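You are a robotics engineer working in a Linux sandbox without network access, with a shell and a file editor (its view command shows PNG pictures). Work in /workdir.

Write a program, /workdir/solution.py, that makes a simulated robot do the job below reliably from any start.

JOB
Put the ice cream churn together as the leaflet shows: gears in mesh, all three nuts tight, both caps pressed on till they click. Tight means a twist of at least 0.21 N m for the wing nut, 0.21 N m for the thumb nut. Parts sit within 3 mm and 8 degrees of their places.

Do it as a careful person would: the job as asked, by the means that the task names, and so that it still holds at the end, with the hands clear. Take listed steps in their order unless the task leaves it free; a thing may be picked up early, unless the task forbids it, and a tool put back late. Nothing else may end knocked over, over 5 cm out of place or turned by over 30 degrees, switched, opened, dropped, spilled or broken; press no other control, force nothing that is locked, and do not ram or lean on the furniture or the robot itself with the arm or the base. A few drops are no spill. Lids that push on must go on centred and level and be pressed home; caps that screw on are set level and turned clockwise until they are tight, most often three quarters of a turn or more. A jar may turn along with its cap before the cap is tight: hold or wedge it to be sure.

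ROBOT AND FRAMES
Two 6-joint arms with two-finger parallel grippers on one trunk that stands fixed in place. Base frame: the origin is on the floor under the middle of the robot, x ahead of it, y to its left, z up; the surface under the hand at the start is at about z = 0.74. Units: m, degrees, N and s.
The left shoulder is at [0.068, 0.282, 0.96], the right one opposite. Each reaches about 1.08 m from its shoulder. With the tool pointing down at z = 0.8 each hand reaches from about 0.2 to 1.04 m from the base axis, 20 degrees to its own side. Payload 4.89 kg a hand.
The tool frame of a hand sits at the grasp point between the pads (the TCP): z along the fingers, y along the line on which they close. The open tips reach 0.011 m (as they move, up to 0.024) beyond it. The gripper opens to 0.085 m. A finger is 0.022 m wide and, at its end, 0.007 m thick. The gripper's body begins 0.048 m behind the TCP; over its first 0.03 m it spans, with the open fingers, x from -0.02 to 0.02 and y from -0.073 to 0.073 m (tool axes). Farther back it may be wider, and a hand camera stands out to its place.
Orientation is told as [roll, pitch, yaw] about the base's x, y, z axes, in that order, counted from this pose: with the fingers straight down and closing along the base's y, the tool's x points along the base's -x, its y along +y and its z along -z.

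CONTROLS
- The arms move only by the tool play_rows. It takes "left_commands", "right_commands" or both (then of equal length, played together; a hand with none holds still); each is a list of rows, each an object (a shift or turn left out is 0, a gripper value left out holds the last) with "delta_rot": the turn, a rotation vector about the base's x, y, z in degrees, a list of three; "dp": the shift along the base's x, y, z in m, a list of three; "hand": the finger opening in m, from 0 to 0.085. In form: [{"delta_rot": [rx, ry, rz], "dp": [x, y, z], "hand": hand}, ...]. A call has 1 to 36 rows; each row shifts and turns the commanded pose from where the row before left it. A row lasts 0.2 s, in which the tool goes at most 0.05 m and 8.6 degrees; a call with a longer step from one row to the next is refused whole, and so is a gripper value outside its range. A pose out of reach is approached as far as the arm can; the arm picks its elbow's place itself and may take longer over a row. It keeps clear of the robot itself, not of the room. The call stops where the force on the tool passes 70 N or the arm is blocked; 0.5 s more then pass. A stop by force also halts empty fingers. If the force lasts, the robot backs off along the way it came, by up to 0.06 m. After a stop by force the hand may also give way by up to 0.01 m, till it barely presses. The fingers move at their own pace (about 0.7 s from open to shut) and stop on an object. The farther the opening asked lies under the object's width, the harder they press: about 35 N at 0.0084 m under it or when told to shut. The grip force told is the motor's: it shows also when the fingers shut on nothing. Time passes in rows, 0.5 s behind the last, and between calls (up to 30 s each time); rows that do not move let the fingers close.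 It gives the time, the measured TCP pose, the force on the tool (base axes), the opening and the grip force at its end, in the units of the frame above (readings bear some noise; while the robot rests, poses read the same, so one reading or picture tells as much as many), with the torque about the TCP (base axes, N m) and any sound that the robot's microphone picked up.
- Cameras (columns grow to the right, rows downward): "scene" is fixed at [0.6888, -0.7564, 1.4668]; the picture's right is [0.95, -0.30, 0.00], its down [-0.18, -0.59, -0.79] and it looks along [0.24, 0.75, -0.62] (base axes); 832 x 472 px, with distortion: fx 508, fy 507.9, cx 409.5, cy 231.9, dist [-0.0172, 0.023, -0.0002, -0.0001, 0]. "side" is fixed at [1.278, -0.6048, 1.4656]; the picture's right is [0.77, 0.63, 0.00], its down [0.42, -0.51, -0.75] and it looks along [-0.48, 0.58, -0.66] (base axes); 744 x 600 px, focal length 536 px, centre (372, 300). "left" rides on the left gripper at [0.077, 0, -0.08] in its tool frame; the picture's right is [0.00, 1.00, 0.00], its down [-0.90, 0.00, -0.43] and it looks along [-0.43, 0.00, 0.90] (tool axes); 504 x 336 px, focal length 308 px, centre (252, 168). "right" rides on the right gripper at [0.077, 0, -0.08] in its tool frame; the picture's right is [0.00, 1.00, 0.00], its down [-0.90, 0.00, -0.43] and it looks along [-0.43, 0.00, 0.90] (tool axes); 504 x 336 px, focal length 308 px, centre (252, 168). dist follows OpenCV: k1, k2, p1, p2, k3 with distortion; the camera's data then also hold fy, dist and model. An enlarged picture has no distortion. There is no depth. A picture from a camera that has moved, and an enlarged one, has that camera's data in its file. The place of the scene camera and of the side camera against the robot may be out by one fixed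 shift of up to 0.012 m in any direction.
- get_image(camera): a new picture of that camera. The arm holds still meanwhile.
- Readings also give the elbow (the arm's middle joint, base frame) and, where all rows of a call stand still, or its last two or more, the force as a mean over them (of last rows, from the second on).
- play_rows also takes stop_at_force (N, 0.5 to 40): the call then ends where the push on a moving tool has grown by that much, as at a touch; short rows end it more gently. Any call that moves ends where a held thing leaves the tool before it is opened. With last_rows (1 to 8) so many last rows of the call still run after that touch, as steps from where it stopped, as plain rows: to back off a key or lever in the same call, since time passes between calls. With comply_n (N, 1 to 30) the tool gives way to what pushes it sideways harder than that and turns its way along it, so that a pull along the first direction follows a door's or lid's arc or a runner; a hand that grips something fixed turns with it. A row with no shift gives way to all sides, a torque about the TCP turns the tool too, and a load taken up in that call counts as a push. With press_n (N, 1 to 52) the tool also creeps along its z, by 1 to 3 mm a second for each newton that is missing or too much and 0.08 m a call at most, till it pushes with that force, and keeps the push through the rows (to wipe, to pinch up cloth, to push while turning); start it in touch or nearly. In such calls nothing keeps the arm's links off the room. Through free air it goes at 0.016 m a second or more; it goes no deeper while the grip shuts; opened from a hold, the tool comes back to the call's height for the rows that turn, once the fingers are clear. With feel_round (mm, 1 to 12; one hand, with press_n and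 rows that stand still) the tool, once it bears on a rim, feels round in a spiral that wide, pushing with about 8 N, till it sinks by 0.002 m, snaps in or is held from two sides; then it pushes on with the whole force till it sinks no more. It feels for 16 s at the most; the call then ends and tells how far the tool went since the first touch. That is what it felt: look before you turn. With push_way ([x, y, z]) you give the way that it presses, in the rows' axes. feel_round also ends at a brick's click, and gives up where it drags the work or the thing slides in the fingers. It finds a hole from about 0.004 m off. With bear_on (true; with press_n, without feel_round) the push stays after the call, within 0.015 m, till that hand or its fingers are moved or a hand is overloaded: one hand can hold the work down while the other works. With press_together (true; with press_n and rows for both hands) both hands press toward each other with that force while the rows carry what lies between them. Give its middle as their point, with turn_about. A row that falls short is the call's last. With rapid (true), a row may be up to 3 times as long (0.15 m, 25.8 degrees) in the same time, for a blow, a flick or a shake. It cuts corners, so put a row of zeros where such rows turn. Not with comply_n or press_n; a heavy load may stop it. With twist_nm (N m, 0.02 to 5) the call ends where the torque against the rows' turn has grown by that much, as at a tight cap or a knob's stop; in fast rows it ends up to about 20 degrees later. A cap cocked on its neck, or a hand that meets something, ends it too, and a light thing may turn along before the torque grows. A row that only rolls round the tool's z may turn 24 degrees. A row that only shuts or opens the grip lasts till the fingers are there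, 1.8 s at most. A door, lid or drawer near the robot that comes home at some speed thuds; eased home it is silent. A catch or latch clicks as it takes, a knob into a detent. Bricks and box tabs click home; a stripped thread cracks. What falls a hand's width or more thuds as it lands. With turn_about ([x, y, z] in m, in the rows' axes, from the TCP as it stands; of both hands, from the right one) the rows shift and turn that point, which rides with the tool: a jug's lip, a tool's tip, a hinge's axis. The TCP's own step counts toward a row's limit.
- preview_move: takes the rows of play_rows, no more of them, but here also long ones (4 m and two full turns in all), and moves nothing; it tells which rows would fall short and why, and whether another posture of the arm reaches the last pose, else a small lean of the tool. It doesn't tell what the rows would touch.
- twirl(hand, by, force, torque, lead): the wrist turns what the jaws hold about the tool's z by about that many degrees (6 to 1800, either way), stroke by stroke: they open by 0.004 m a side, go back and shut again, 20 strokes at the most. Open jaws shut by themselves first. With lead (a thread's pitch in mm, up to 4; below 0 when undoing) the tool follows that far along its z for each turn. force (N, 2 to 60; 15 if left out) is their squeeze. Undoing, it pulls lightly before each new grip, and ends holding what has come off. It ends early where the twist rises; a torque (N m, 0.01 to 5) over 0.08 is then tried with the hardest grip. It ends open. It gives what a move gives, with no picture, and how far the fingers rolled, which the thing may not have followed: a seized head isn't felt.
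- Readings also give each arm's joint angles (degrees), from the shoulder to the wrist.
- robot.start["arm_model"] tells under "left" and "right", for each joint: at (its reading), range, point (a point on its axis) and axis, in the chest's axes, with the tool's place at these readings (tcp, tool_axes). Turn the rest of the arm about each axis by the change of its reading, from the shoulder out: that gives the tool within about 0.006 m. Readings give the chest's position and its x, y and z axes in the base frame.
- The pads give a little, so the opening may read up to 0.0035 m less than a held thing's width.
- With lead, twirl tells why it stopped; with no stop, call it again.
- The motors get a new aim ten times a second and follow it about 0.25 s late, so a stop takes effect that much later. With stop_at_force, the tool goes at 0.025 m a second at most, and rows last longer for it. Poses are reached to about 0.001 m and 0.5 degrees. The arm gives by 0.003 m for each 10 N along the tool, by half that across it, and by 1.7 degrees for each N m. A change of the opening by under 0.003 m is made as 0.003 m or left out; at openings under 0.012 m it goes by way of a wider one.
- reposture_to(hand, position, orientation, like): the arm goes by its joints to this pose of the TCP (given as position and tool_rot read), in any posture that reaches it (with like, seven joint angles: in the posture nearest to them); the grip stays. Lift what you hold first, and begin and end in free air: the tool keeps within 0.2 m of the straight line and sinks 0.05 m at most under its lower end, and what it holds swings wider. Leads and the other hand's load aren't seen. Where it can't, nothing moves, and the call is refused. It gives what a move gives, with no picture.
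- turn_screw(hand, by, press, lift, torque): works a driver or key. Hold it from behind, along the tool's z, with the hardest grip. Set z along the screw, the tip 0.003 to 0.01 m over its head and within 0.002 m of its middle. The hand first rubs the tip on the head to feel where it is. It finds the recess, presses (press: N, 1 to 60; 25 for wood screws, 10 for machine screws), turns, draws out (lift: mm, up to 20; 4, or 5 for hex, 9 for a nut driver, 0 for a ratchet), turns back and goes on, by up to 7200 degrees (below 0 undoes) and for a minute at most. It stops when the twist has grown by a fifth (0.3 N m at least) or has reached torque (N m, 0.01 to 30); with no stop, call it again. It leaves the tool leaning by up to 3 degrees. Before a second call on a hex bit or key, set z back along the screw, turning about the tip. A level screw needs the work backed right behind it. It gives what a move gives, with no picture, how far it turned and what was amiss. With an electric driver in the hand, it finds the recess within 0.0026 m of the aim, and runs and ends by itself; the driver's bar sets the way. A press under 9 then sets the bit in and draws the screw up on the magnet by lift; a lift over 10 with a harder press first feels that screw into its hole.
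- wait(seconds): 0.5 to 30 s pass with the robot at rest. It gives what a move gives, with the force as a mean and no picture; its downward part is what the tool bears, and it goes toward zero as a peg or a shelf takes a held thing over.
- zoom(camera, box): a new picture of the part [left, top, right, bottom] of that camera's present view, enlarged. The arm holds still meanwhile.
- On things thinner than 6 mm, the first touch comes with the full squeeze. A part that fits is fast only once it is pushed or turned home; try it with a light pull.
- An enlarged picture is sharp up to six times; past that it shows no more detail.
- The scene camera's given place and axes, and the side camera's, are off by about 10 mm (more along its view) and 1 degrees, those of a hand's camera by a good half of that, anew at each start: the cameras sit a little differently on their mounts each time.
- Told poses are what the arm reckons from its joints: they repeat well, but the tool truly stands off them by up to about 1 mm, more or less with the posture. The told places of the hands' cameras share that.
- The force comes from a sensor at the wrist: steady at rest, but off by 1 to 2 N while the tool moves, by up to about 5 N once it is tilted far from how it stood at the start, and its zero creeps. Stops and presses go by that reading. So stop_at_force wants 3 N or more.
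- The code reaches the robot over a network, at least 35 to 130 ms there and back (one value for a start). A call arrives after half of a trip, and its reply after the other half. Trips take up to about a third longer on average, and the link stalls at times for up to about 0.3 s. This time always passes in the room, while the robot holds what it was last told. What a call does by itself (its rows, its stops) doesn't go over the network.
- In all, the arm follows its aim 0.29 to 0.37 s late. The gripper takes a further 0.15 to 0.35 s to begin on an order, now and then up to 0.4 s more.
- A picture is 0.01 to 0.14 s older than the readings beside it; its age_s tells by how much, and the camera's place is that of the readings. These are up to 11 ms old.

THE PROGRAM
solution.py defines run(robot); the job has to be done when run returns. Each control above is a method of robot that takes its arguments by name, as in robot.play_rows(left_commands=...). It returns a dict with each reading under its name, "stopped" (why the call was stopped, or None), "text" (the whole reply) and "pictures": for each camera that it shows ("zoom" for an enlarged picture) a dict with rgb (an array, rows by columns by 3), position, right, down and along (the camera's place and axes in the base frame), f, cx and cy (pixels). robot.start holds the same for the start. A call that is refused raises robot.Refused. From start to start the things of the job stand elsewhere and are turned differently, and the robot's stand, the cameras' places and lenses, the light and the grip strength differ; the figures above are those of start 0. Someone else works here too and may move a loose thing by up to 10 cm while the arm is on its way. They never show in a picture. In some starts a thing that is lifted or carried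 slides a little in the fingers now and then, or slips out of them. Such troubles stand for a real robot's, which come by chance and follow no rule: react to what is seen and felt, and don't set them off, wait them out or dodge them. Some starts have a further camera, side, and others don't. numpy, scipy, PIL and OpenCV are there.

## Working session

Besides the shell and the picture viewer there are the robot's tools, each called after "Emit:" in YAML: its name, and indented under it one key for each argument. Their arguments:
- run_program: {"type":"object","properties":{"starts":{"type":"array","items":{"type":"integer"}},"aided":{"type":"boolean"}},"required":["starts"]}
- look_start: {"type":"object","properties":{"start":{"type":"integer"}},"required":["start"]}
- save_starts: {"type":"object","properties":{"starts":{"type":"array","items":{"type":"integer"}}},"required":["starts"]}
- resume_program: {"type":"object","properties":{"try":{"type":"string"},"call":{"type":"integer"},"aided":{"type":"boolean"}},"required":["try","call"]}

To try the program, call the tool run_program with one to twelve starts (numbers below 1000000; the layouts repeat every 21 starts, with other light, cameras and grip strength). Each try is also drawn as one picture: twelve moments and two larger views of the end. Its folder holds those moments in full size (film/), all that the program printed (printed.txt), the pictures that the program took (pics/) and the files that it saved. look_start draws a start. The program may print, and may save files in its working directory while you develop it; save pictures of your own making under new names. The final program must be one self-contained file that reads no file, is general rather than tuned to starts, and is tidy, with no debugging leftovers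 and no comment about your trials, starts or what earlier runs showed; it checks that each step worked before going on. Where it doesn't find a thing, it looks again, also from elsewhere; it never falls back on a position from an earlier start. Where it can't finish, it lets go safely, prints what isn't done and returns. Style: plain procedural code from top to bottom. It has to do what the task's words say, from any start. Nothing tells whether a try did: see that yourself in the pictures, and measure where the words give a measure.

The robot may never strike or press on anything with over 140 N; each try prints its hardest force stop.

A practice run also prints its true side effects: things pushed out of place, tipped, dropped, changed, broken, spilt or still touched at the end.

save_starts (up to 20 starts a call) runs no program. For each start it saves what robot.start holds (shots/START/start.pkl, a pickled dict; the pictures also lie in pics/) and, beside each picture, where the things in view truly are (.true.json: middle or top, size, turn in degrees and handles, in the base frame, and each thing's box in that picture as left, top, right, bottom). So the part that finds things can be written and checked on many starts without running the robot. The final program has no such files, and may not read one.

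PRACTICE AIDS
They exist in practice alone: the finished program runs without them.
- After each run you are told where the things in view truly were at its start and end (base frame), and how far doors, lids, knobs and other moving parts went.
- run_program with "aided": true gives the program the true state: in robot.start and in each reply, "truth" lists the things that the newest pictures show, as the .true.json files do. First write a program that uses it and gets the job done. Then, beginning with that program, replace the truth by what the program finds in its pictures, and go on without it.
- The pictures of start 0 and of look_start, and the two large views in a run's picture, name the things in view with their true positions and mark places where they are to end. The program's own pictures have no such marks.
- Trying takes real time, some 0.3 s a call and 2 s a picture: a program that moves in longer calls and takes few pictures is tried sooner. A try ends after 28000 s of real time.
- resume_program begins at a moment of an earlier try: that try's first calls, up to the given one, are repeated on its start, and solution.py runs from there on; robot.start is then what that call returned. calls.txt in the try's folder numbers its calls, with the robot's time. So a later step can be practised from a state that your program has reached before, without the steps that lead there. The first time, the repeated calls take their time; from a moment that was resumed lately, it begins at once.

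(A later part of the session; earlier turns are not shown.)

```bash
cd /workdir && cat src/10_geometry.py src/20_shapes.py
```

```text
import cv2
import numpy as np
from scipy.optimize import least_squares
from scipy.spatial.transform import Rotation

MM = 0.001
UP = np.array([0.0, 0.0, 1.0])


# ---------------------------------------------------------------- poses (4 x 4 matrices, base frame)

def frame(position=(0, 0, 0), turn=(0, 0, 0)):
    """A pose from a position and a rotation vector in degrees."""
    pose = np.eye(4)
    pose[:3, :3] = Rotation.from_rotvec(np.array(turn, float), degrees=True).as_matrix()
    pose[:3, 3] = position
    return pose


def upright(x, y, z, yaw=0.0):
    return frame((x, y, z), (0, 0, yaw))


def inverse(pose):
    return np.linalg.inv(pose)


def apply(pose, points):
    return np.asarray(points, float) @ pose[:3, :3].T + pose[:3, 3]


def shifted(pose, shift):
    return frame(shift) @ pose


def turned(pose, turn, about=None):
    """The pose turned by a rotation vector in base axes, about a point (its own origin if left out)."""
    about = pose[:3, 3] if about is None else np.asarray(about, float)
    return frame(about) @ frame(turn=turn) @ frame(-about) @ pose


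def turn_between(first, second):
    return Rotation.from_matrix(second[:3, :3] @ first[:3, :3].T).as_rotvec(degrees=True)


def yaw_of(pose):
    return np.degrees(np.arctan2(pose[1, 0], pose[0, 0]))


def lean_of(pose):
    return np.degrees(np.arccos(np.clip(pose[2, 2], -1, 1)))


def wrap(angle, period=360.0):
    return (angle + period / 2) % period - period / 2


def heading(angle):
    return np.array([np.cos(np.radians(angle)), np.sin(np.radians(angle)), 0.0])


def bearing(vector):
    return np.degrees(np.arctan2(vector[1], vector[0]))


def gap(first, second):
    """The level distance between two points."""
    return float(np.hypot(first[0] - second[0], first[1] - second[1]))


# ---------------------------------------------------------------- shapes (given in mm, z up from the foot)
# A shape is a list of items: edges that show in a picture, round walls that show as
# silhouettes, and solids that hide what lies behind them.

def ring(radius, z, x=0.0, y=0.0, count=48):
    angle = (np.arange(count) + 0.5) * 2 * np.pi / count
    cos, sin, zero = np.cos(angle), np.sin(angle), np.zeros(count)
    points = np.stack([x + radius * cos, y + radius * sin, z + zero], 1)
    return [("edge", points * MM, np.stack([-sin, cos, zero], 1))]


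def line(start, end, count=8):
    start, end = np.array(start, float), np.array(end, float)
    share = (np.arange(count)[:, None] + 1.0) / (count + 1)
    along = (end - start) / np.linalg.norm(end - start)
    return [("edge", (start + share * (end - start)) * MM, np.tile(along, (count, 1)))]


def rectangle(length, width, z, x=0.0, y=0.0, counts=(8, 8)):
    corners = [(x + a * length / 2, y + b * width / 2, z) for a, b in ((1, 1), (-1, 1), (-1, -1), (1, -1))]
    return [item for i in range(4) for item in line(corners[i], corners[(i + 1) % 4], counts[i % 2])]


def polygon(radius, z, sides, count):
    corners = [radius * heading(360.0 * i / sides) + z * UP for i in range(sides + 1)]
    return [item for i in range(sides) for item in line(corners[i], corners[i + 1], count)]


def wall(radius, low, high, x=0.0, y=0.0, count=8, top_radius=None):
    radii = np.linspace(radius, top_radius or radius, count + 2)[1:-1]
    heights = np.linspace(low, high, count + 2)[1:-1]
    return [("wall", np.array([x, y]) * MM, radii * MM, heights * MM)]


def round_solid(radius, low, high, x=0.0, y=0.0, bore=0.0):
    return [("round", np.array([x, y, radius, bore, low, high]) * MM)]


def box_solid(length, width, low, high, x=0.0, y=0.0):
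    return [("box", np.array([x - length / 2, y - width / 2, low]) * MM,
             np.array([x + length / 2, y + width / 2, high]) * MM)]


def cylinder(radius, low, high, x=0.0, y=0.0, count=48):
    return (ring(radius, high, x, y, count) + wall(radius, low, high, x, y, count // 6)
            + round_solid(radius, low, high, x, y))


def block(length, width, low, high, x=0.0, y=0.0, counts=(8, 8)):
    return rectangle(length, width, high, x, y, counts) + box_solid(length, width, low, high, x, y)


def teeth(count, root, tip, z, root_width, tip_width):
    """The flanks and gaps of a gear's top face; one tooth points along x."""
    items = []
    for i in range(count):
        place = frame(turn=(0, 0, 360.0 * i / count))
        for side in (1, -1):
            items += line(*apply(place, [(root, side * root_width / 2, z), (tip, side * tip_width / 2, z)]), 3)
    return items


def patch(colour, points):
    return [("patch", np.array(points, float) * MM, colour)]


def dots(radius, z, x=0.0, y=0.0, count=8):
    return ring(radius, z, x, y, count)[0][1] / MM


def hidden(shape, points, eye):
    """Which points (shape's frame) the shape's solids hide from the eye."""
    ray = eye - points
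    ray[np.abs(ray) < 1e-9] = 1e-9
    result = np.zeros(len(points), bool)
    slack = 0.3 * MM
    for item in shape:
        if item[0] == "box":
            a, b = (item[1] + slack - points) / ray, (item[2] - slack - points) / ray
            result |= np.maximum(np.minimum(a, b).max(1), 0) < np.minimum(np.maximum(a, b).min(1), 1)
        elif item[0] == "round":
            x, y, radius, bore, low, high = item[1]
            a, b = (low + slack - points[:, 2]) / ray[:, 2], (high - slack - points[:, 2]) / ray[:, 2]
            first, last = np.maximum(np.minimum(a, b), 0), np.minimum(np.maximum(a, b), 1)
            offset, level = points[:, :2] - (x, y), ray[:, :2]
            nearest = np.clip(-(offset * level).sum(1) / (level ** 2).sum(1), first, last)
            reach = [np.linalg.norm(offset + share[:, None] * level, axis=1) for share in (nearest, first, last)]
            outside_bore = np.maximum(reach[1], reach[2]) > bore + slack if bore else True
            result |= (first < last) & (reach[0] < radius - slack) & outside_bore
    return result


def outline(shape, eye):
    """Points and tangents of the shape's edges and silhouettes, for an eye in the shape's frame."""
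    points, tangents = [], []
    for item in shape:
        if item[0] == "edge":
            points.append(item[1])
            tangents.append(item[2])
        elif item[0] == "wall":
            _, centre, radii, heights = item
            to_eye = eye[:2] - centre
            slope = (radii[-1] - radii[0]) / (heights[-1] - heights[0])
            at_eye = radii[0] + slope * (eye[2] - heights[0])
            spread = np.arccos(np.clip(at_eye / np.linalg.norm(to_eye), -1, 1))
            for angle in np.arctan2(to_eye[1], to_eye[0]) + np.array([spread, -spread]):
                out = np.array([np.cos(angle), np.sin(angle)])
                points.append(np.column_stack([centre + radii[:, None] * out, heights]))
                tangents.append(np.tile([*(slope * out), 1.0], (len(radii), 1)))
    return np.vstack(points), np.vstack(tangents)


def corners_of(box, margin=0.0):
    return np.stack(np.meshgrid(*zip(box[1] - margin, box[2] + margin)), -1).reshape(-1, 3)


def extent_of(shape):
    """How far the shape reaches from its own axis."""
    return np.linalg.norm(outline(shape, np.ones(3))[0][:, :2], axis=1).max()


def depth_outside(shape, points):
    """How far the points (shape's frame) lie outside the shape's solids; below zero inside."""
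    result = np.full(len(points), np.inf)
    for item in shape:
        if item[0] == "box":
            beyond = np.maximum(item[1] - points, points - item[2])
        elif item[0] == "round":
            x, y, radius, bore, low, high = item[1]
            out = np.hypot(points[:, 0] - x, points[:, 1] - y)
            beyond = np.column_stack([np.maximum(out - radius, bore - out if bore else -1.0),
                                      np.maximum(low - points[:, 2], points[:, 2] - high)])
        else:
            continue
        result = np.minimum(result, np.linalg.norm(np.maximum(beyond, 0), axis=1) + np.minimum(beyond.max(1), 0))
    return result


def skin(shape, spacing):
    """Points spread over the shape's solids."""
    def spread(low, high):
        return np.linspace(low, high, int(np.ceil((high - low) / spacing)) + 1)

    points = []
    for item in shape:
        if item[0] == "box":
            grid = np.stack(np.meshgrid(*map(spread, item[1], item[2])), -1).reshape(-1, 3)
            points.append(grid[((grid == item[1]) | (grid == item[2])).any(1)])
        elif item[0] == "round":
            x, y, radius, bore, low, high = item[1]
            for r in spread(bore, radius):
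                angles = np.linspace(0, 2 * np.pi, int(2 * np.pi * r / spacing) + 4, endpoint=False)
                for z in spread(low, high) if r in (radius, bore) else (high,):
                    points.append(np.column_stack([x + r * np.cos(angles), y + r * np.sin(angles), z + 0 * angles]))
    return np.vstack(points)


# ---------------------------------------------------------------- the parts of the churn

def tub_shape():
    shape = (polygon(96.2, 135, 18, 4) + polygon(86, 135, 18, 4) + round_solid(94, 110, 135, bore=85)
             + round_solid(89, 55, 110, bore=81) + round_solid(83, 0, 55, bore=76) + round_solid(80, 0, 12)
             + patch("wood", dots(91, 135, count=18)) + patch("wood", dots(80, 100, count=9)))
    for side in (1, -1):
        x = 110.0 * side
        shape += (block(29, 32, 144, 150, x - 0.3 * side) + box_solid(6, 32, 95, 144, 95.5 * side)
                  + wall(3, 150, 171, x) + ring(2.5, 172, x, count=12) + round_solid(3, 150, 172, x)
                  + patch("green", dots(10, 150, x, count=6)))
    return shape


def can_shape():
    return (ring(44.8, 118, count=96) + ring(48, 118) + ring(48, 0) + wall(48, 0, 118, count=12)
            + round_solid(48, 0, 118, bore=45) + round_solid(48, 0, 4)
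            + ring(12.5, 15, count=24) + ring(8.3, 15, count=24)
            + patch("dark", dots(45, 105, count=12)) + patch("pale", dots(46.5, 118, count=12)))


def dasher_shape():
    shape = (wall(5, 18.5, 67) + wall(5, 79.5, 143, count=16) + ring(5, 143, count=16) + round_solid(5, 0, 143)
             + block(7, 7, 143, 161, counts=(3, 3)) + wall(3.2, 161, 170, count=4) + ring(2.5, 170.5, count=12)
             + round_solid(3.2, 161, 171) + patch("steel", [(0, 0, z) for z in (100, 120, 140, 160)]))
    shape += [item for x in (3.5, -3.5) for y in (3.5, -3.5) for item in line((x, y, 143), (x, y, 161), 8)]
    for low, high in ((9, 18.5), (67.5, 79.5)):
        shape += block(83.8, 15.9, low, high, counts=(16, 5)) + rectangle(83.8, 15.9, low, counts=(8, 3))
        shape += patch("steel", [(x, 0, high) for x in (-20, -12, 12, 20)])
        for x in (32, -32):
            shape += rectangle(14.6, 6.6, high, x, counts=(5, 3))
    return shape


def slat_shape():
    return (block(13.7, 5.7, 0, 90, counts=(8, 4)) + patch("wood", [(0, 0, z) for z in (30, 50, 70, 90)])
            + [item for x in (6.9, -6.9) for y in (2.9, -2.9) for item in line((x, y, 18), (x, y, 90), 10)])


def stand_shape():
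    return (block(110, 120, 0, 24, counts=(16, 16)) + rectangle(110, 120, 0)
            + patch("wood", [(x, y, 24) for x in (-48, 0, 48) for y in (-53, -10, 53)])
            + [item for x in (25, -25) for item in rectangle(16, 8, 24, x, -30, (4, 3))])


def lid_shape():
    return (ring(51, 9.5, count=72) + round_solid(51, 6, 9.5) + round_solid(44, 0, 6) + cylinder(13.8, 9.5, 23.7)
            + ring(5.7, 23.7, count=32) + patch("dark", dots(2.5, 23.7, count=4))
            + patch("pale", dots(40, 9.5)) + patch("pale", dots(10, 23.7, count=4)))


def frame_shape():
    return (block(252, 40, 0, 10, counts=(40, 10)) + ring(5.5, 10, count=24)
            + ring(3.5, 10, 110, count=16) + ring(3.5, 10, -110, count=16) + cylinder(5, 10, 41, 50, count=24)
            + patch("green", [(x, y, 10) for x in range(-120, 121, 30) for y in (-14, 14)]))


def wing_nut_shape():
    shape = (cylinder(8, 0, 9.4, count=32) + ring(8, 0, count=24) + ring(3.35, 9.4, count=24)
             + patch("dark", dots(1.2, 9.4, count=3)) + patch("steel", [(0, 6, 9.4), (0, -6, 9.4)]))
    for side in (1, -1):
        shape += (rectangle(5, 3.7, 18.6, 13.4 * side, counts=(4, 3)) + box_solid(5, 4, 7, 18.6, 13.5 * side)
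                  + box_solid(4, 4, 3, 13, 9 * side) + patch("steel", [(13 * side, 0, 17), (10 * side, 0, 12)]))
        for y in (1.9, -1.9):
            shape += line((6 * side, y, 9.4), (11 * side, y, 18.6), 4) + line((16 * side, y, 8), (16 * side, y, 18.6), 4)
    return shape


def small_gear_shape():
    return (teeth(16, 17.5, 22.4, 8.3, 4.5, 1.45) + round_solid(17, 0, 8.3) + cylinder(13.7, 8.3, 36.3)
            + block(16.6, 16.6, 36.3, 44.7) + wall(3, 44.7, 56, count=6) + ring(2, 57, count=12)
            + round_solid(3, 44.7, 57) + patch("red", dots(17, 8.3)) + patch("red", dots(11, 36.3)))


def large_gear_shape():
    return (teeth(24, 27.5, 32.5, 8.6, 4.6, 1.55) + round_solid(27, 0, 8.6) + block(22, 22, 8.6, 18.4)
            + rectangle(7.4, 7.4, 18.4, counts=(6, 6)) + patch("cream", dots(22, 8.6)) + patch("dark", dots(1, 18.4, count=2)))


def crank_shape():
    return (block(29.7, 29.7, 0, 10) + rectangle(29.7, 29.7, 0, counts=(5, 5)) + rectangle(17.7, 17.7, 10)
            + block(61, 15.7, 0, 9, 45.3, counts=(16, 5)) + cylinder(4, 9, 54.8, 66, count=24) + ring(2.8, 56, 66, count=12)
            + patch("green", [(12, 12, 10), (12, -12, 10), (-12, 12, 10), (-12, -12, 10), (-12, 0, 10)])
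            + patch("green", [(x, 0, 9) for x in (22, 34, 46, 56, 73)]))


def cap_shape(colour):
    return (cylinder(8.9, 0, 11.8) + ring(8.9, 0) + ring(7, 13.9) + round_solid(7, 11.8, 13.9)
            + patch(colour, dots(5, 13.9)))


def thumb_nut_shape():
    return (ring(14.2, 0) + round_solid(14.2, 0, 3) + cylinder(13.2, 3, 15) + ring(3.3, 15, count=16)
            + patch("black", dots(9.5, 15)))


def grip_shape():
    return (cylinder(11.85, 0, 36) + ring(11.85, 0) + ring(5.7, 36, count=24) + ring(4.5, 35, count=16)
            + patch("brown", dots(9, 36)) + patch("brown", [(0, 0, 8), (0, 0, 16)]) + patch("dark", dots(1.5, 35, count=2)))


def tip_reach(opening):
    """How far the finger tips stand beyond the TCP."""
    return 0.024 - 0.057 + np.sqrt(0.057 ** 2 - (opening / 2 - 0.0063) ** 2)


def gripper_shape(opening):
    """Fingers, linkage, body and camera, in the tool's frame."""
    half, tip = opening / MM / 2, tip_reach(opening) / MM
    shape = (box_solid(40, 80, -100, -48) + round_solid(40, -280, -95) + box_solid(36, 30, -120, -84, 80)
             + box_solid(26, 38, -126, -84, -45))
    for side in (1, -1):
        shape += (box_solid(22, 7, tip - 37.5, tip, 0, side * (half + 3.5))
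                  + box_solid(15, 13, tip - 43, tip - 7, 0, side * (half + 6.5))
                  + box_solid(36, 33, tip - 62, tip - 43, 0, side * (half + 16.5))
                  + box_solid(28, 30, tip - 108, tip - 62, 0, side * (49 + 0.3 * half)))
    return shape


# kind: its shape and the angle after which it looks the same (0: round)
KINDS = {
    "tub": (tub_shape(), 180), "can": (can_shape(), 0), "stand": (stand_shape(), 360),
    "dasher": (dasher_shape(), 180), "slat": (slat_shape(), 180), "lid": (lid_shape(), 0),
    "frame": (frame_shape(), 360), "wing nut": (wing_nut_shape(), 180), "large gear": (large_gear_shape(), 90),
    "small gear": (small_gear_shape(), 90), "crank": (crank_shape(), 360), "shaft cap": (cap_shape("gold"), 0),
    "thumb nut": (thumb_nut_shape(), 0), "grip": (grip_shape(), 0), "grip cap": (cap_shape("red"), 0),
}
```

```bash
cd /workdir && cat src/30_fit.py src/35_detect.py
```

```text
# ---------------------------------------------------------------- fitting shapes to pictures

def project(view, points, camera=None):
    local = apply(inverse(view["camera"] if camera is None else camera), points)
    return view["centre"] + view["f"] * local[..., :2] / np.maximum(local[..., 2:], 1e-3)


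def inside(view, pixels):
    margin = view.get("margin", 3)
    width, height = view["size"]
    return ((pixels[..., 0] >= margin) & (pixels[..., 0] < width - 1 - margin)
            & (pixels[..., 1] >= margin) & (pixels[..., 1] < height - 1 - margin))


def sample(image, pixels):
    pixels = pixels.astype(np.float32)
    return cv2.remap(image, pixels[..., 0], pixels[..., 1], cv2.INTER_LINEAR, borderMode=cv2.BORDER_REPLICATE)


def lens_of(taken):
    return {"f": taken["f"], "centre": np.array([taken["cx"], taken["cy"]]) - 0.5, "size": taken["rgb"].shape[1::-1]}


def finger_mask(view, tool, opening):
    """The pixels that the camera's own gripper covers."""
    mask = np.zeros(view["size"][::-1], np.uint8)
    for item in gripper_shape(opening)[4:]:
        corners = corners_of(item, 0.7 * MM)
        corners[:, 2] = np.maximum(corners[:, 2], -0.085)
        pixels = np.clip(project(view, apply(tool, corners)), -2e4, 2e4).astype(np.int32)
        cv2.fillConvexPoly(mask, cv2.convexHull(pixels), 1)
    return mask > 0


def make_view(taken, tool, opening, correction):
    """A picture ready for fitting. The camera's place comes from the tool's reading, its axes from the picture."""
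    told = tool @ MOUNT
    told[:3, :3] = Rotation.from_matrix(np.column_stack([taken[k] for k in ("right", "down", "along")])).as_matrix()
    image = cv2.GaussianBlur(np.log(taken["rgb"].astype(np.float32) + 40.0), (0, 0), 0.8)
    view = dict(lens_of(taken), told=told, camera=told @ correction, rgb=taken["rgb"], image=image, screens=[], tool=tool, opening=opening)
    view["fingers"] = finger_mask(view, tool, opening)
    return view


def visible_edges(view, shape, pose, camera=None):
    """The shape's outline points that the view shows: points (shape's frame), pixels, normals, mask."""
    camera = view["camera"] if camera is None else camera
    eye = apply(inverse(pose), camera[:3, 3])
    points, tangents = outline(shape, eye)
    pixels = project(view, apply(pose, points), camera)
    along = project(view, apply(pose, points + tangents * 1e-4), camera) - pixels
    normals = along[:, ::-1] * (1, -1) / (np.linalg.norm(along, axis=1, keepdims=True) + 1e-12)
    shown = inside(view, pixels) & ~hidden(shape, points, eye)
    if "margin" not in view:
        shown[shown] = ~view["fingers"][tuple(pixels[shown, ::-1].astype(int).T)]
    for other, place in view["screens"]:
        into = inverse(place)
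        shown &= ~hidden(other, apply(into @ pose, points), apply(into, camera[:3, 3]))
    return points, pixels, normals, shown


def nearest_edges(view, pixels, normals, spread):
    """For each point the offset (pixels, along its normal) and strength of the best edge close by."""
    steps = np.arange(-np.ceil(2.5 * spread) - 1, np.ceil(2.5 * spread) + 1.25, 0.5)
    across = pixels[:, None] + steps[None, :, None] * normals[:, None]
    tangents = normals[:, None, ::-1] * (1, -1)
    profile = sum(sample(view["image"], across + k * tangents) for k in (-1.5, 0, 1.5)) / 3
    slope = np.linalg.norm(profile[:, 2:] - profile[:, :-2], axis=2)
    before, here, after = slope[:, :-2], slope[:, 1:-1], slope[:, 2:]
    merit = np.sqrt(here) * np.exp(-0.5 * (steps[2:-2] / spread) ** 2) * (here >= before) * (here > after)
    best = (np.arange(len(pixels)), merit.argmax(1))
    bend = np.minimum(before[best] - 2 * here[best] + after[best], -1e-6)
    offset = steps[2:-2][best[1]] + 0.5 * np.clip(0.5 * (before[best] - after[best]) / bend, -1, 1)
    return offset, here[best] * (merit[best] > 0)


def adjust(layout, loose, spreads=(4, 3, 2, 1.5, 1.2, 1.2)):
    """Find the values for which layout(values), a list of (view, shape, pose, camera), matches the pictures.

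    loose gives how far from zero each value may be expected to lie. Returns the values and
    the share of the outline that found an edge."""
    loose = np.array(loose, float)
    values, support = np.zeros(len(loose)), 0.0
    for spread in spreads:
        aims = []
        for view, shape, pose, camera in layout(values):
            points, pixels, normals, shown = visible_edges(view, shape, pose, camera)
            offset, strength = nearest_edges(view, pixels, normals, spread)
            aims.append((points[shown], normals[shown], (pixels + offset[:, None] * normals)[shown], strength[shown]))
        strength = np.concatenate([aim[3] for aim in aims])
        if len(strength) < 12:
            return values, 0.0

        def misfit(trial):
            return np.concatenate([((project(view, apply(pose, points), camera) - pixels) * normals).sum(1)
                                   for (view, _, pose, camera), (points, normals, pixels, _) in zip(layout(trial), aims)])

        error = misfit(values)
        slopes = np.column_stack([(misfit(values + step * 1e-3) - error) * 1e3 for step in np.diag(loose)])
        trust, step = strength ** 2 / (strength ** 2 + 0.03 ** 2), np.zeros(len(loose))
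        for _ in range(5):
            weight = trust / (1 + ((error + slopes @ step) / (0.5 * spread)) ** 2) / 4
            step = -np.linalg.solve((slopes.T * weight) @ slopes + np.eye(len(loose)),
                                    (slopes.T * weight) @ error + values / loose)
        values = values + step * loose
        support = float(np.mean(trust * (np.abs(error + slopes @ step) < 1.2)))
    return values, support


def edge_maps(view, reach):
    """How clearly an edge with each of eight normals passes within reach (pixels) of each pixel."""
    maps = view.setdefault("maps", {})
    if reach not in maps:
        across, down = (cv2.Sobel(view["image"], cv2.CV_32F, *order, scale=0.125) for order in ((1, 0), (0, 1)))
        angles = np.arange(8, dtype=np.float32) * np.float32(np.pi / 8)
        slopes = [np.linalg.norm(across * np.cos(a) + down * np.sin(a), axis=2) for a in angles]
        layers = []
        for i in range(8):
            pure = np.maximum(slopes[i] - 1.5 * slopes[(i + 4) % 8], 0)
            clear = pure ** 2 / (pure ** 2 + 0.03 ** 2)
            if reach > 1:
                clear = cv2.dilate(clear, np.ones((2 * (reach // 2) + 1,) * 2, np.uint8))
            layers.append(cv2.GaussianBlur(clear, (0, 0), 0.5 * reach))
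        maps[reach] = np.stack(layers)
    return maps[reach]


def shifted_pixels(view, points, shifts):
    """The whole pixels of the points under each shift, and which of them are in the picture and free of the fingers."""
    into = inverse(view["camera"])
    local = apply(into, points).astype(np.float32)[None] + (shifts @ into[:3, :3].T).astype(np.float32)[:, None]
    pixels = np.rint(view["centre"] + view["f"] * local[..., :2] / np.maximum(local[..., 2:], 1e-3)).astype(np.int32)
    within = inside(view, pixels)
    pixels *= within[..., None]
    return pixels, within & ~view["fingers"][pixels[..., 1], pixels[..., 0]]


def scan(view, shape, pose, shifts, reach):
    """For each shift of the pose, the sum of edge evidence along the outline and the number of points in view."""
    total, count = np.zeros(len(shifts)), np.zeros(len(shifts))
    tiles = np.unique(np.rint(shifts[:, :2] / 0.08) @ (1, 1000), return_inverse=True)[1]
    for tile in range(tiles.max() + 1):
        cells = tiles == tile
        middle = shifts[cells].mean(0)
        trial = shifted(pose, middle)
        if len(shifts) > cells.sum() and not inside(dict(view, margin=-120), project(view, trial[:3, 3])):
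            continue
        points, _, normals, shown = visible_edges(dict(view, margin=-60), shape, trial)
        pixels, within = shifted_pixels(view, apply(trial, points[shown]), shifts[cells] - middle)
        layer = np.rint(np.arctan2(normals[shown, 1], normals[shown, 0]) * 8 / np.pi).astype(int) % 8
        total[cells] = (edge_maps(view, reach)[layer, pixels[..., 1], pixels[..., 0]] * within).sum(1)
        count[cells] = within.sum(1)
    return total, count


def span(half, step):
    count = int(np.ceil(half / step - 1e-9))
    return np.arange(-count, count + 1) * step


def search(views, shape, pose, half, yaw_half=0.0, rises=(0.0,), reach=3):
    """The level shift (and yaw, and rise) of the pose at which the shape lies best on the pictures' edges."""
    pixel = min(np.linalg.norm(view["camera"][:3, 3] - pose[:3, 3]) / view["f"] for view in views)
    step = max(reach * pixel, half / 20)
    reach = int(round(step / pixel))
    extent = extent_of(shape)
    shifts = np.stack(np.meshgrid(span(half, step), span(half, step), rises), -1).reshape(-1, 3)
    best = (-1.0, pose)
    for yaw in span(yaw_half, min(np.degrees(1.2 * step / extent), 6.0)):
        trial = turned(pose, (0, 0, yaw))
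        total, count = np.sum([scan(view, shape, trial, shifts, reach) for view in views], 0)
        score = total / np.maximum(count, 0.8 * count.max() + 1)
        if score.max() > best[0]:
            best = (float(score.max()), shifted(trial, shifts[score.argmax()]))
    return best[1], best[0]


def nudged(pose, values, about=None):
    """The pose moved by [x, y, z, and a rotation vector in degrees], in base axes."""
    return shifted(turned(pose, values[3:6], about), values[:3])


def refine(views, shape, pose, loose, about=None, spreads=(4, 3, 2, 1.5, 1.2, 1.2)):
    """The pose settled on the pictures' edges; loose holds the six allowances of nudged()."""
    free = np.eye(6)[np.array(loose) > 0]

    def layout(values):
        trial = nudged(pose, values @ free, about)
        return [(view, shape, trial, view["camera"]) for view in views]

    values, support = adjust(layout, free @ loose, spreads)
    return nudged(pose, values @ free, about), support


# ---------------------------------------------------------------- finding parts in wide pictures

# colour: ranges of hue (degrees), saturation and brightness, against the table's white
COLOURS = {
    "wood": (22, 48, 0.18, 0.9, 0.25, 2.0), "green": (110, 195, 0.28, 1.0, 0.06, 0.65),
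    "red": (-15, 9, 0.5, 1.0, 0.14, 2.0), "gold": (33, 56, 0.48, 1.0, 0.25, 1.3),
    "brown": (9, 26, 0.36, 0.9, 0.15, 0.68), "black": (-90, 270, 0.0, 0.6, 0.0, 0.3),
    "dark": (-90, 270, 0.0, 1.0, 0.0, 0.6), "cream": (28, 75, 0.04, 0.35, 0.55, 2.0),
    "pale": (-90, 270, 0.0, 0.32, 0.4, 3.0), "steel": (-90, 270, 0.0, 0.28, 0.25, 3.0),
}


def colour_map(view, colour):
    maps = view.setdefault("maps", {})
    if "hsv" not in maps:
        pixels = view["rgb"][::4, ::4].reshape(-1, 3).astype(np.float32) + 1
        greyness = pixels.min(1) / pixels.max(1)
        pale = pixels[greyness >= min(0.62, np.percentile(greyness, 80))]
        white = np.median(pale[pale.sum(1) >= np.median(pale.sum(1))], 0)
        maps["hsv"] = cv2.cvtColor(cv2.GaussianBlur(view["rgb"] / white, (0, 0), 0.6), cv2.COLOR_RGB2HSV)
        maps["hsv"][..., 0] = wrap(maps["hsv"][..., 0] - 90) + 90
    if colour not in maps:
        ranges = np.array(COLOURS[colour])
        mask = ((maps["hsv"] >= ranges[::2]) & (maps["hsv"] <= ranges[1::2])).all(2)
        maps[colour] = cv2.dilate(mask.astype(np.float32), np.ones((2, 2), np.uint8))
    return maps[colour]


def colour_hits(views, colour, points):
    """For each point, in how many views it has the colour and in how many it shows at all."""
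    hits = np.zeros((len(points), 2), np.float32)
    for view in views:
        pixels, within = (part[0] for part in shifted_pixels(view, points, np.zeros((1, 3))))
        hits[:, 0] += colour_map(view, colour)[pixels[:, 1], pixels[:, 0]] * within
        hits[:, 1] += within
    return hits


def colour_share(views, shape, pose, grid, plans):
    """For the pose moved to each point of a level grid, how well its patches have their colours (0 to 1)."""
    step, size, sums = grid[0, 1, 0] - grid[0, 0, 0], grid.shape[1::-1], {}
    for _, points, colour in (item for item in shape if item[0] == "patch"):
        for x, y, z in apply(pose, points) - pose[:3, 3]:
            key = (colour, round(z / 0.002))
            if key not in plans:
                plans[key] = colour_hits(views, colour, grid.reshape(-1, 3) + z * UP).reshape(*grid.shape[:2], 2)
            moved = cv2.warpAffine(plans[key], np.array([[1, 0, -x / step], [0, 1, -y / step]]), size)
            sums[colour] = sums.get(colour, 0) + moved
    return np.prod([total[..., 0] / (total[..., 1] + 0.5) for total in sums.values()], 0).ravel() ** (1 / len(sums))


def likeness(views, shape, pose):
    """How well the shape's patches have their colours at the pose (0 to 1)."""
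    sums = {}
    for _, points, colour in (item for item in shape if item[0] == "patch"):
        sums[colour] = sums.get(colour, 0) + colour_hits(views, colour, apply(pose, points)).sum(0)
    return np.prod([hits / (count + 0.5) for hits, count in sums.values()]) ** (1 / len(sums))


def candidates(views, shape, symmetry, pose, half, others, count=4):
    """The likeliest places of the shape, as (score, pose), best first.

    The pose is shifted by up to half (x and y) and turned about the upright; others are the
    (shape, pose) of the things whose places are taken."""
    extent = extent_of(shape)
    step = max(0.003, extent / 25)
    turn = np.clip(np.degrees(1.5 * step / extent), 4, 20)
    grid = np.stack(np.meshgrid(span(half[0] + extent, step), span(half[1] + extent, step), 0.0), -1)[:, :, 0]
    shifts = grid.reshape(-1, 3)
    allowed = (np.abs(shifts[:, :2]) <= np.array(half) + step).all(1)
    for other, place in others:
        near = np.flatnonzero(np.hypot(*(shifts + pose[:3, 3] - place[:3, 3])[:, :2].T) < extent_of(other) + 0.01)
        feet = shifts[near] + (pose[0, 3], pose[1, 3], place[2, 3] + 0.004)
        allowed[near] &= depth_outside(other, apply(inverse(place), feet)) > 0.004
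    plans, likely = {}, []
    trials = [turned(pose, (0, 0, yaw)) for yaw in (np.arange(0, symmetry, turn) if symmetry else [0.0])]
    shares = [colour_share(views, shape, trial, grid + pose[:3, 3], plans) * allowed for trial in trials]
    least = max(0.3, 0.7 * np.max(shares) * (extent > 0.04 and symmetry > 0))
    for trial, share in zip(trials, shares):
        cells = np.argsort(-share)[:int(2e5 / len(trials) ** 1.5)]
        cells = cells[share[cells] > least]
        if len(cells):
            total, shown = 0, 0.3 * len(outline(shape, np.ones(3))[0])
            for view in views:
                reach = max(2, int(round(step * view["f"] / (view["camera"][2, 3] - pose[2, 3] + 0.03))))
                evidence, points = scan(view, shape, trial, shifts[cells], reach)
                total, shown = total + evidence, shown + points
            score = total / shown * np.sqrt(share[cells])
            likely += [(score[i], shifted(trial, shifts[cells[i]])) for i in np.argsort(-score)[:150]]
    picked = []
    for _, trial in sorted(likely, key=lambda entry: -entry[0]):
        if len(picked) < count and all(gap(trial[:3, 3], other[:3, 3]) > max(0.015, extent / 3) for other in picked):
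            picked.append(trial)
    results = []
    for trial in picked:
        showing = sorted(views, key=lambda view: -visible_edges(view, shape, trial)[3].sum())[:3]
        trial, _ = search(showing, shape, trial, 1.5 * step, 2 * turn * bool(symmetry), reach=2)
        trial, support = refine(showing, shape, trial, (0.003, 0.003, 0, 0, 0, 4 * bool(symmetry)), spreads=(2, 1.5, 1.2))
        seen = sum(visible_edges(view, shape, trial)[3].mean() for view in showing)
        results.append((support * np.sqrt(likeness(showing, shape, trial) * seen / (seen + 0.25)), trial))
    return sorted(results, key=lambda entry: -entry[0])
```

```bash
cd /workdir && cat src/40_motion.py src/50_world.py
```

```text
# ---------------------------------------------------------------- the arms

SIDE = {"left": 1.0, "right": -1.0}
OTHER = {"left": "right", "right": "left"}
DOWN = frame(turn=(0, 180, 0))
MOUNT = frame((0.077, 0, -0.08)) @ frame(turn=(0, -25.4, 0)) @ frame(turn=(0, 0, 90))
ARM_OFFSET, WRIST_LINK, HAND_LENGTH, ARM_LENGTH = 0.134, 0.100, 0.242, 0.817
WRIST_RANGE = 165.0
TABLE_HEIGHT = 0.74

now = {}


class Trouble(Exception):
    """A step did not work."""


def tool_pose(position, yaw=0.0, tilt=0.0):
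    """The tool pointing down at that yaw; tilt > 0 swings the fingers away from the camera's side."""
    return frame(position, (0, 0, yaw)) @ frame(turn=(0, -tilt, 0)) @ DOWN


def arm_heading(hand, pose):
    wrist = pose[:3, 3] - HAND_LENGTH * pose[:3, 2] - now["shoulder"][hand]
    return bearing(wrist) + SIDE[hand] * np.degrees(np.arcsin(min(1.0, ARM_OFFSET / np.hypot(*wrist[:2]))))


def lean_and_yaw(hand, pose):
    """The tool's lean from straight down (a rotation vector) and its yaw on the branch that the wrist has."""
    axis = np.cross(-UP, pose[:3, 2])
    lean = axis / (np.linalg.norm(axis) + 1e-12) * np.degrees(np.arccos(np.clip(-pose[2, 2], -1, 1)))
    facing = arm_heading(hand, pose)
    return lean, facing + wrap(yaw_of(frame(turn=-lean) @ pose @ DOWN) - facing)


def wrist_link(hand, pose):
    """The level normal of the arm's plane, and the direction of the link between the first two wrist joints."""
    normal = heading(arm_heading(hand, pose) + 90)
    link = np.cross(pose[:3, 2], normal)
    return normal, link / np.linalg.norm(link)


def wrist_joints(hand, pose):
    """The two wrist joints behind the tool and the end of the forearm."""
    normal, link = wrist_link(hand, pose)
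    second = pose[:3, 3] - HAND_LENGTH * pose[:3, 2]
    first = second - WRIST_LINK * link
    return np.array([second, first, first - ((first - now["shoulder"][hand]) @ normal) * normal])


def stretch(hand, pose):
    """The distance from shoulder to wrist, and the angle of the last joint, with the tool at the pose."""
    link = wrist_link(hand, pose)[1]
    roll = np.degrees(np.arctan2(link @ pose[:3, 1], -link @ pose[:3, 0]))
    return np.linalg.norm(wrist_joints(hand, pose)[2] - now["shoulder"][hand]), roll


def reachable(hand, pose, spare=0.008):
    length, roll = stretch(hand, pose)
    return length < ARM_LENGTH - spare and abs(roll) < WRIST_RANGE


def note(reply):
    """Take over the readings of a reply."""
    for hand in SIDE:
        if hand + "_position" in reply:
            pose = frame(reply[hand + "_position"])
            pose[:3, :3] = Rotation.from_euler("xyz", reply[hand + "_tool_rot"], degrees=True).as_matrix()
            now["tool"][hand] = pose @ DOWN
            now["force"][hand] = np.array(reply[hand + "_contact_force"])
            now["torque"][hand] = np.array(reply[hand + "_ft_torque"])
            now["opening"][hand] = reply[hand + "_opening"]
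            now["squeeze"][hand] = reply[hand + "_gripper_force"]
    now["reply"] = reply
    return reply


def between(hand, start, end, step=0.04, angle=8.0):
    """Evenly spaced poses from start (left out) to end."""
    (lean0, yaw0), (lean1, yaw1) = lean_and_yaw(hand, start), lean_and_yaw(hand, end)
    shift = end[:3, 3] - start[:3, 3]
    count = int(np.ceil(max(1e-6, np.linalg.norm(shift) / step, (np.linalg.norm(lean1 - lean0) + abs(yaw1 - yaw0)) / angle)))
    return [frame(start[:3, 3] + share * shift, lean0 + share * (lean1 - lean0))
            @ frame(turn=(0, 0, yaw0 + share * (yaw1 - yaw0))) @ DOWN for share in np.arange(1, count + 1) / count]


def play(hand, poses, opening=None, **options):
    """Send the tool through the poses, one row each. Returns why it stopped, or None."""
    path = [now["aim"][hand], *poses]
    rows = [{"dp": (end[:3, 3] - start[:3, 3]).tolist(), "delta_rot": turn_between(start, end).tolist()}
            for start, end in zip(path, poses)]
    if opening is not None:
        rows[0]["hand"] = float(np.clip(opening, 0, 0.085))
    for first in range(0, len(rows), 36):
        stopped = note(now["robot"].play_rows(**{hand + "_commands": rows[first:first + 36]}, **options))["stopped"]
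        if stopped:
            break
    aim, tool = path[-1], now["tool"][hand]
    if stopped:
        passed = [nudged(start, share * np.append(row["dp"], row["delta_rot"]))
                  for start, row in zip(path, rows) for share in np.linspace(0, 1, 81)]
        aim = min(passed, key=lambda pose: np.linalg.norm(pose[:3] - tool[:3], axis=0) @ (0.02, 0.02, 0.02, 1))
    if "press_n" in options:
        way = np.array(options.get("push_way", tool[:3, 2]))
        aim = shifted(aim, way * (way @ (tool - aim)[:3, 3]))
    astray = np.linalg.norm((aim - tool)[:3, 3]) > 0.004 or np.linalg.norm(turn_between(aim, tool)) > 2.5
    now["aim"][hand] = tool if astray or "feel_round" in options else aim
    return stopped


def go(hand, *poses, opening=None, step=0.04, angle=8.0, **options):
    """Move in straight lines through the poses."""
    path = [now["aim"][hand]]
    for pose in poses:
        path += between(hand, path[-1], pose, step, angle)
    return play(hand, path[1:], opening, **options)


def trim(hand, pose, within=0.0004, tries=3):
    """In free air, correct the aim until the measured tool is at the pose."""
    for _ in range(tries):
        miss, twist = pose[:3, 3] - now["tool"][hand][:3, 3], turn_between(now["tool"][hand], pose)
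        if np.hypot(*miss[:2]) < within and abs(miss[2]) < 2 * within and np.linalg.norm(twist) < 0.35:
            break
        go(hand, nudged(now["aim"][hand], np.concatenate([miss, twist])))
    now["aim"][hand] = pose if np.linalg.norm(pose[:3, 3] - now["tool"][hand][:3, 3]) < 0.002 else now["tool"][hand]


def set_jaws(hand, opening):
    play(hand, [now["aim"][hand]], opening)
    return now["opening"][hand]


def rest(seconds=0.5):
    note(now["robot"].wait(seconds=seconds))


# ---------------------------------------------------------------- the hand cameras

def camera_at(hand, tool):
    return tool @ MOUNT @ now["correction"][hand]


def picture(hand, points=None, border=0.0):
    """A view from the hand's camera, enlarged around the points (plus a border, in m) if there are any."""
    camera = camera_at(hand, now["tool"][hand])
    if points is None:
        taken = now["robot"].get_image(camera=hand)["pictures"][hand]
    else:
        lens = now["lens"][hand]
        size, pixels = np.array(lens["size"], float), project(lens, points, camera)
        extra = border * lens["f"] / np.linalg.norm(np.mean(points, 0) - camera[:3, 3])
        low, high = np.clip(pixels.min(0) - extra, 0, size), np.clip(pixels.max(0) + extra, 0, size)
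        half = size / 2 * np.clip(((high - low) / size).max(), 1 / 6, 1)
        middle = np.clip((low + high) / 2, half, size - half)
        box = [int(round(value)) for value in (*(middle - half), *(middle + half))]
        taken = now["robot"].zoom(camera=hand, box=box)["pictures"]["zoom"]
    return make_view(taken, now["tool"][hand], now["opening"][hand], now["correction"][hand])


def wake(robot):
    now.clear()
    for key in ("tool", "force", "torque", "opening", "squeeze", "shoulder", "lens", "correction", "table", "parts", "held", "release"):
        now[key] = {}
    note(robot.start)
    now["robot"], now["aim"] = robot, dict(now["tool"])
    for hand in SIDE:
        now["shoulder"][hand] = np.array(robot.start["chest position"]) + robot.start["arm_model"][hand]["point"][0]
        now["lens"][hand] = lens_of(robot.start["pictures"][hand])
        now["correction"][hand], now["table"][hand] = np.eye(4), TABLE_HEIGHT


# ---------------------------------------------------------------- where things are, and room for the hands

SKINS = {kind: skin(shape, 0.002 if extent_of(shape) < 0.04 else 0.004) for kind, (shape, _) in KINDS.items()}
COARSE_SKINS = {kind: skin(shape, 0.006 if extent_of(shape) < 0.04 else 0.012) for kind, (shape, _) in KINDS.items()}


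def kind_of(name):
    return name.rstrip(" 12")


def shape_of(name):
    return KINDS[kind_of(name)][0]


def pose_of(name):
    for hand, (held, hold) in now["held"].items():
        if held == name:
            return now["tool"][hand] @ hold
    return now["parts"][name]


def scenery(*left_out):
    """The poses, by name, of all known things but those."""
    return {name: pose_of(name) for name in now["parts"] if name not in left_out}


def body_of(name, pose=None):
    return apply(pose_of(name) if pose is None else pose, COARSE_SKINS[kind_of(name)])


def cloud_of(places):
    return np.vstack([np.full((1, 3), 9.0)] + [apply(pose, SKINS[kind_of(name)]) for name, pose in places.items()])


def segment_distance(points, start, end):
    along = end - start
    share = np.clip((points - start) @ along / (along @ along + 1e-12), 0, 1)
    return np.linalg.norm(points - start - share[:, None] * along, axis=1)


def hand_room(hand, tool, opening, cloud):
    """The least distance from the gripper and wrist to the cloud's points, and from its bulk to the table."""
    shape = gripper_shape(opening)
    local = apply(inverse(tool), cloud)
    near = local[(local[:, 2] < 0.05) & (np.abs(local[:, 0] - 0.02) < 0.105) & (np.abs(local[:, 1]) < 0.12)]
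    room = min(0.025, depth_outside(shape, near).min(initial=1.0))
    bulk = np.vstack([corners_of(item) for item in shape[:4] if item[0] == "box"])
    room = min(room, apply(tool, bulk)[:, 2].min() - now["table"][hand])
    joints = wrist_joints(hand, tool)
    if joints[:, 2].min() < cloud[1:, 2].max(initial=0) + 0.09:
        room = min(room, *(segment_distance(cloud, a, b).min() - 0.06 for a, b in zip(joints, joints[1:])))
    return min(room, joints[:, 2].min() - 0.06 - now["table"][hand])


def part_room(name, pose, places):
    """The least distance from a part at the pose to the other things."""
    body, room = body_of(name, pose), 0.05
    for other, place in places.items():
        if gap(place[:3, 3], body.mean(0)) < 0.05 + np.ptp(body[:, :2], axis=0).max() + extent_of(shape_of(other)):
            room = min(room, depth_outside(shape_of(other), apply(inverse(place), body)).min())
    return room


def raised(hand, pose, height):
    """The pose at that height (if it is lower), drawn toward the shoulder as far as the arm needs."""
    pose = shifted(pose, (0, 0, max(0.0, height - pose[2, 3])))
    inward = heading(bearing(now["shoulder"][hand] - pose[:3, 3]))
    while stretch(hand, pose)[0] > ARM_LENGTH - 0.008:
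        pose = shifted(pose, 0.004 * inward)
    return pose


def route(hand, goal, opening):
    """Way points up, across and down to the goal that keep the hand and its load clear of things."""
    held, hold = now["held"].get(hand, (None, None))
    places, start = scenery(held), now["aim"][hand]
    cloud = cloud_of(places)
    for height in np.arange(min(start[2, 3], goal[2, 3]), 1.2, 0.02):
        ends = raised(hand, start, height), raised(hand, goal, height)
        if all(hand_room(hand, tool, opening, cloud) > 0.018
               and (not held or part_room(held, tool @ hold, places) > 0.018
                    and body_of(held, tool @ hold)[:, 2].min() > now["table"][hand] + 0.012)
               for tool in [ends[0]] + between(hand, *ends, 0.02, 12.0)):
            return [*ends, goal]
    raise Trouble("there is no free way for the " + hand + " hand")


def travel(hand, goal, opening=None):
    """Take the hand, and what it holds, to the goal over the top of things."""
    if gap(now["aim"][OTHER[hand]][:3, 3], goal[:3, 3]) < 0.35:
        park(OTHER[hand])
    stopped = go(hand, *route(hand, goal, max(now["opening"][hand], opening or 0.0)), opening=opening)
    if stopped:
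        raise Trouble("the " + hand + " hand was stopped on its way: " + stopped)


def park(hand):
    goal = tool_pose(now["shoulder"][hand] + (0.48, 0.0, 0.1))
    if gap(now["aim"][hand][:3, 3], goal[:3, 3]) > 0.01:
        go(hand, *route(hand, goal, now["opening"][hand]))
```

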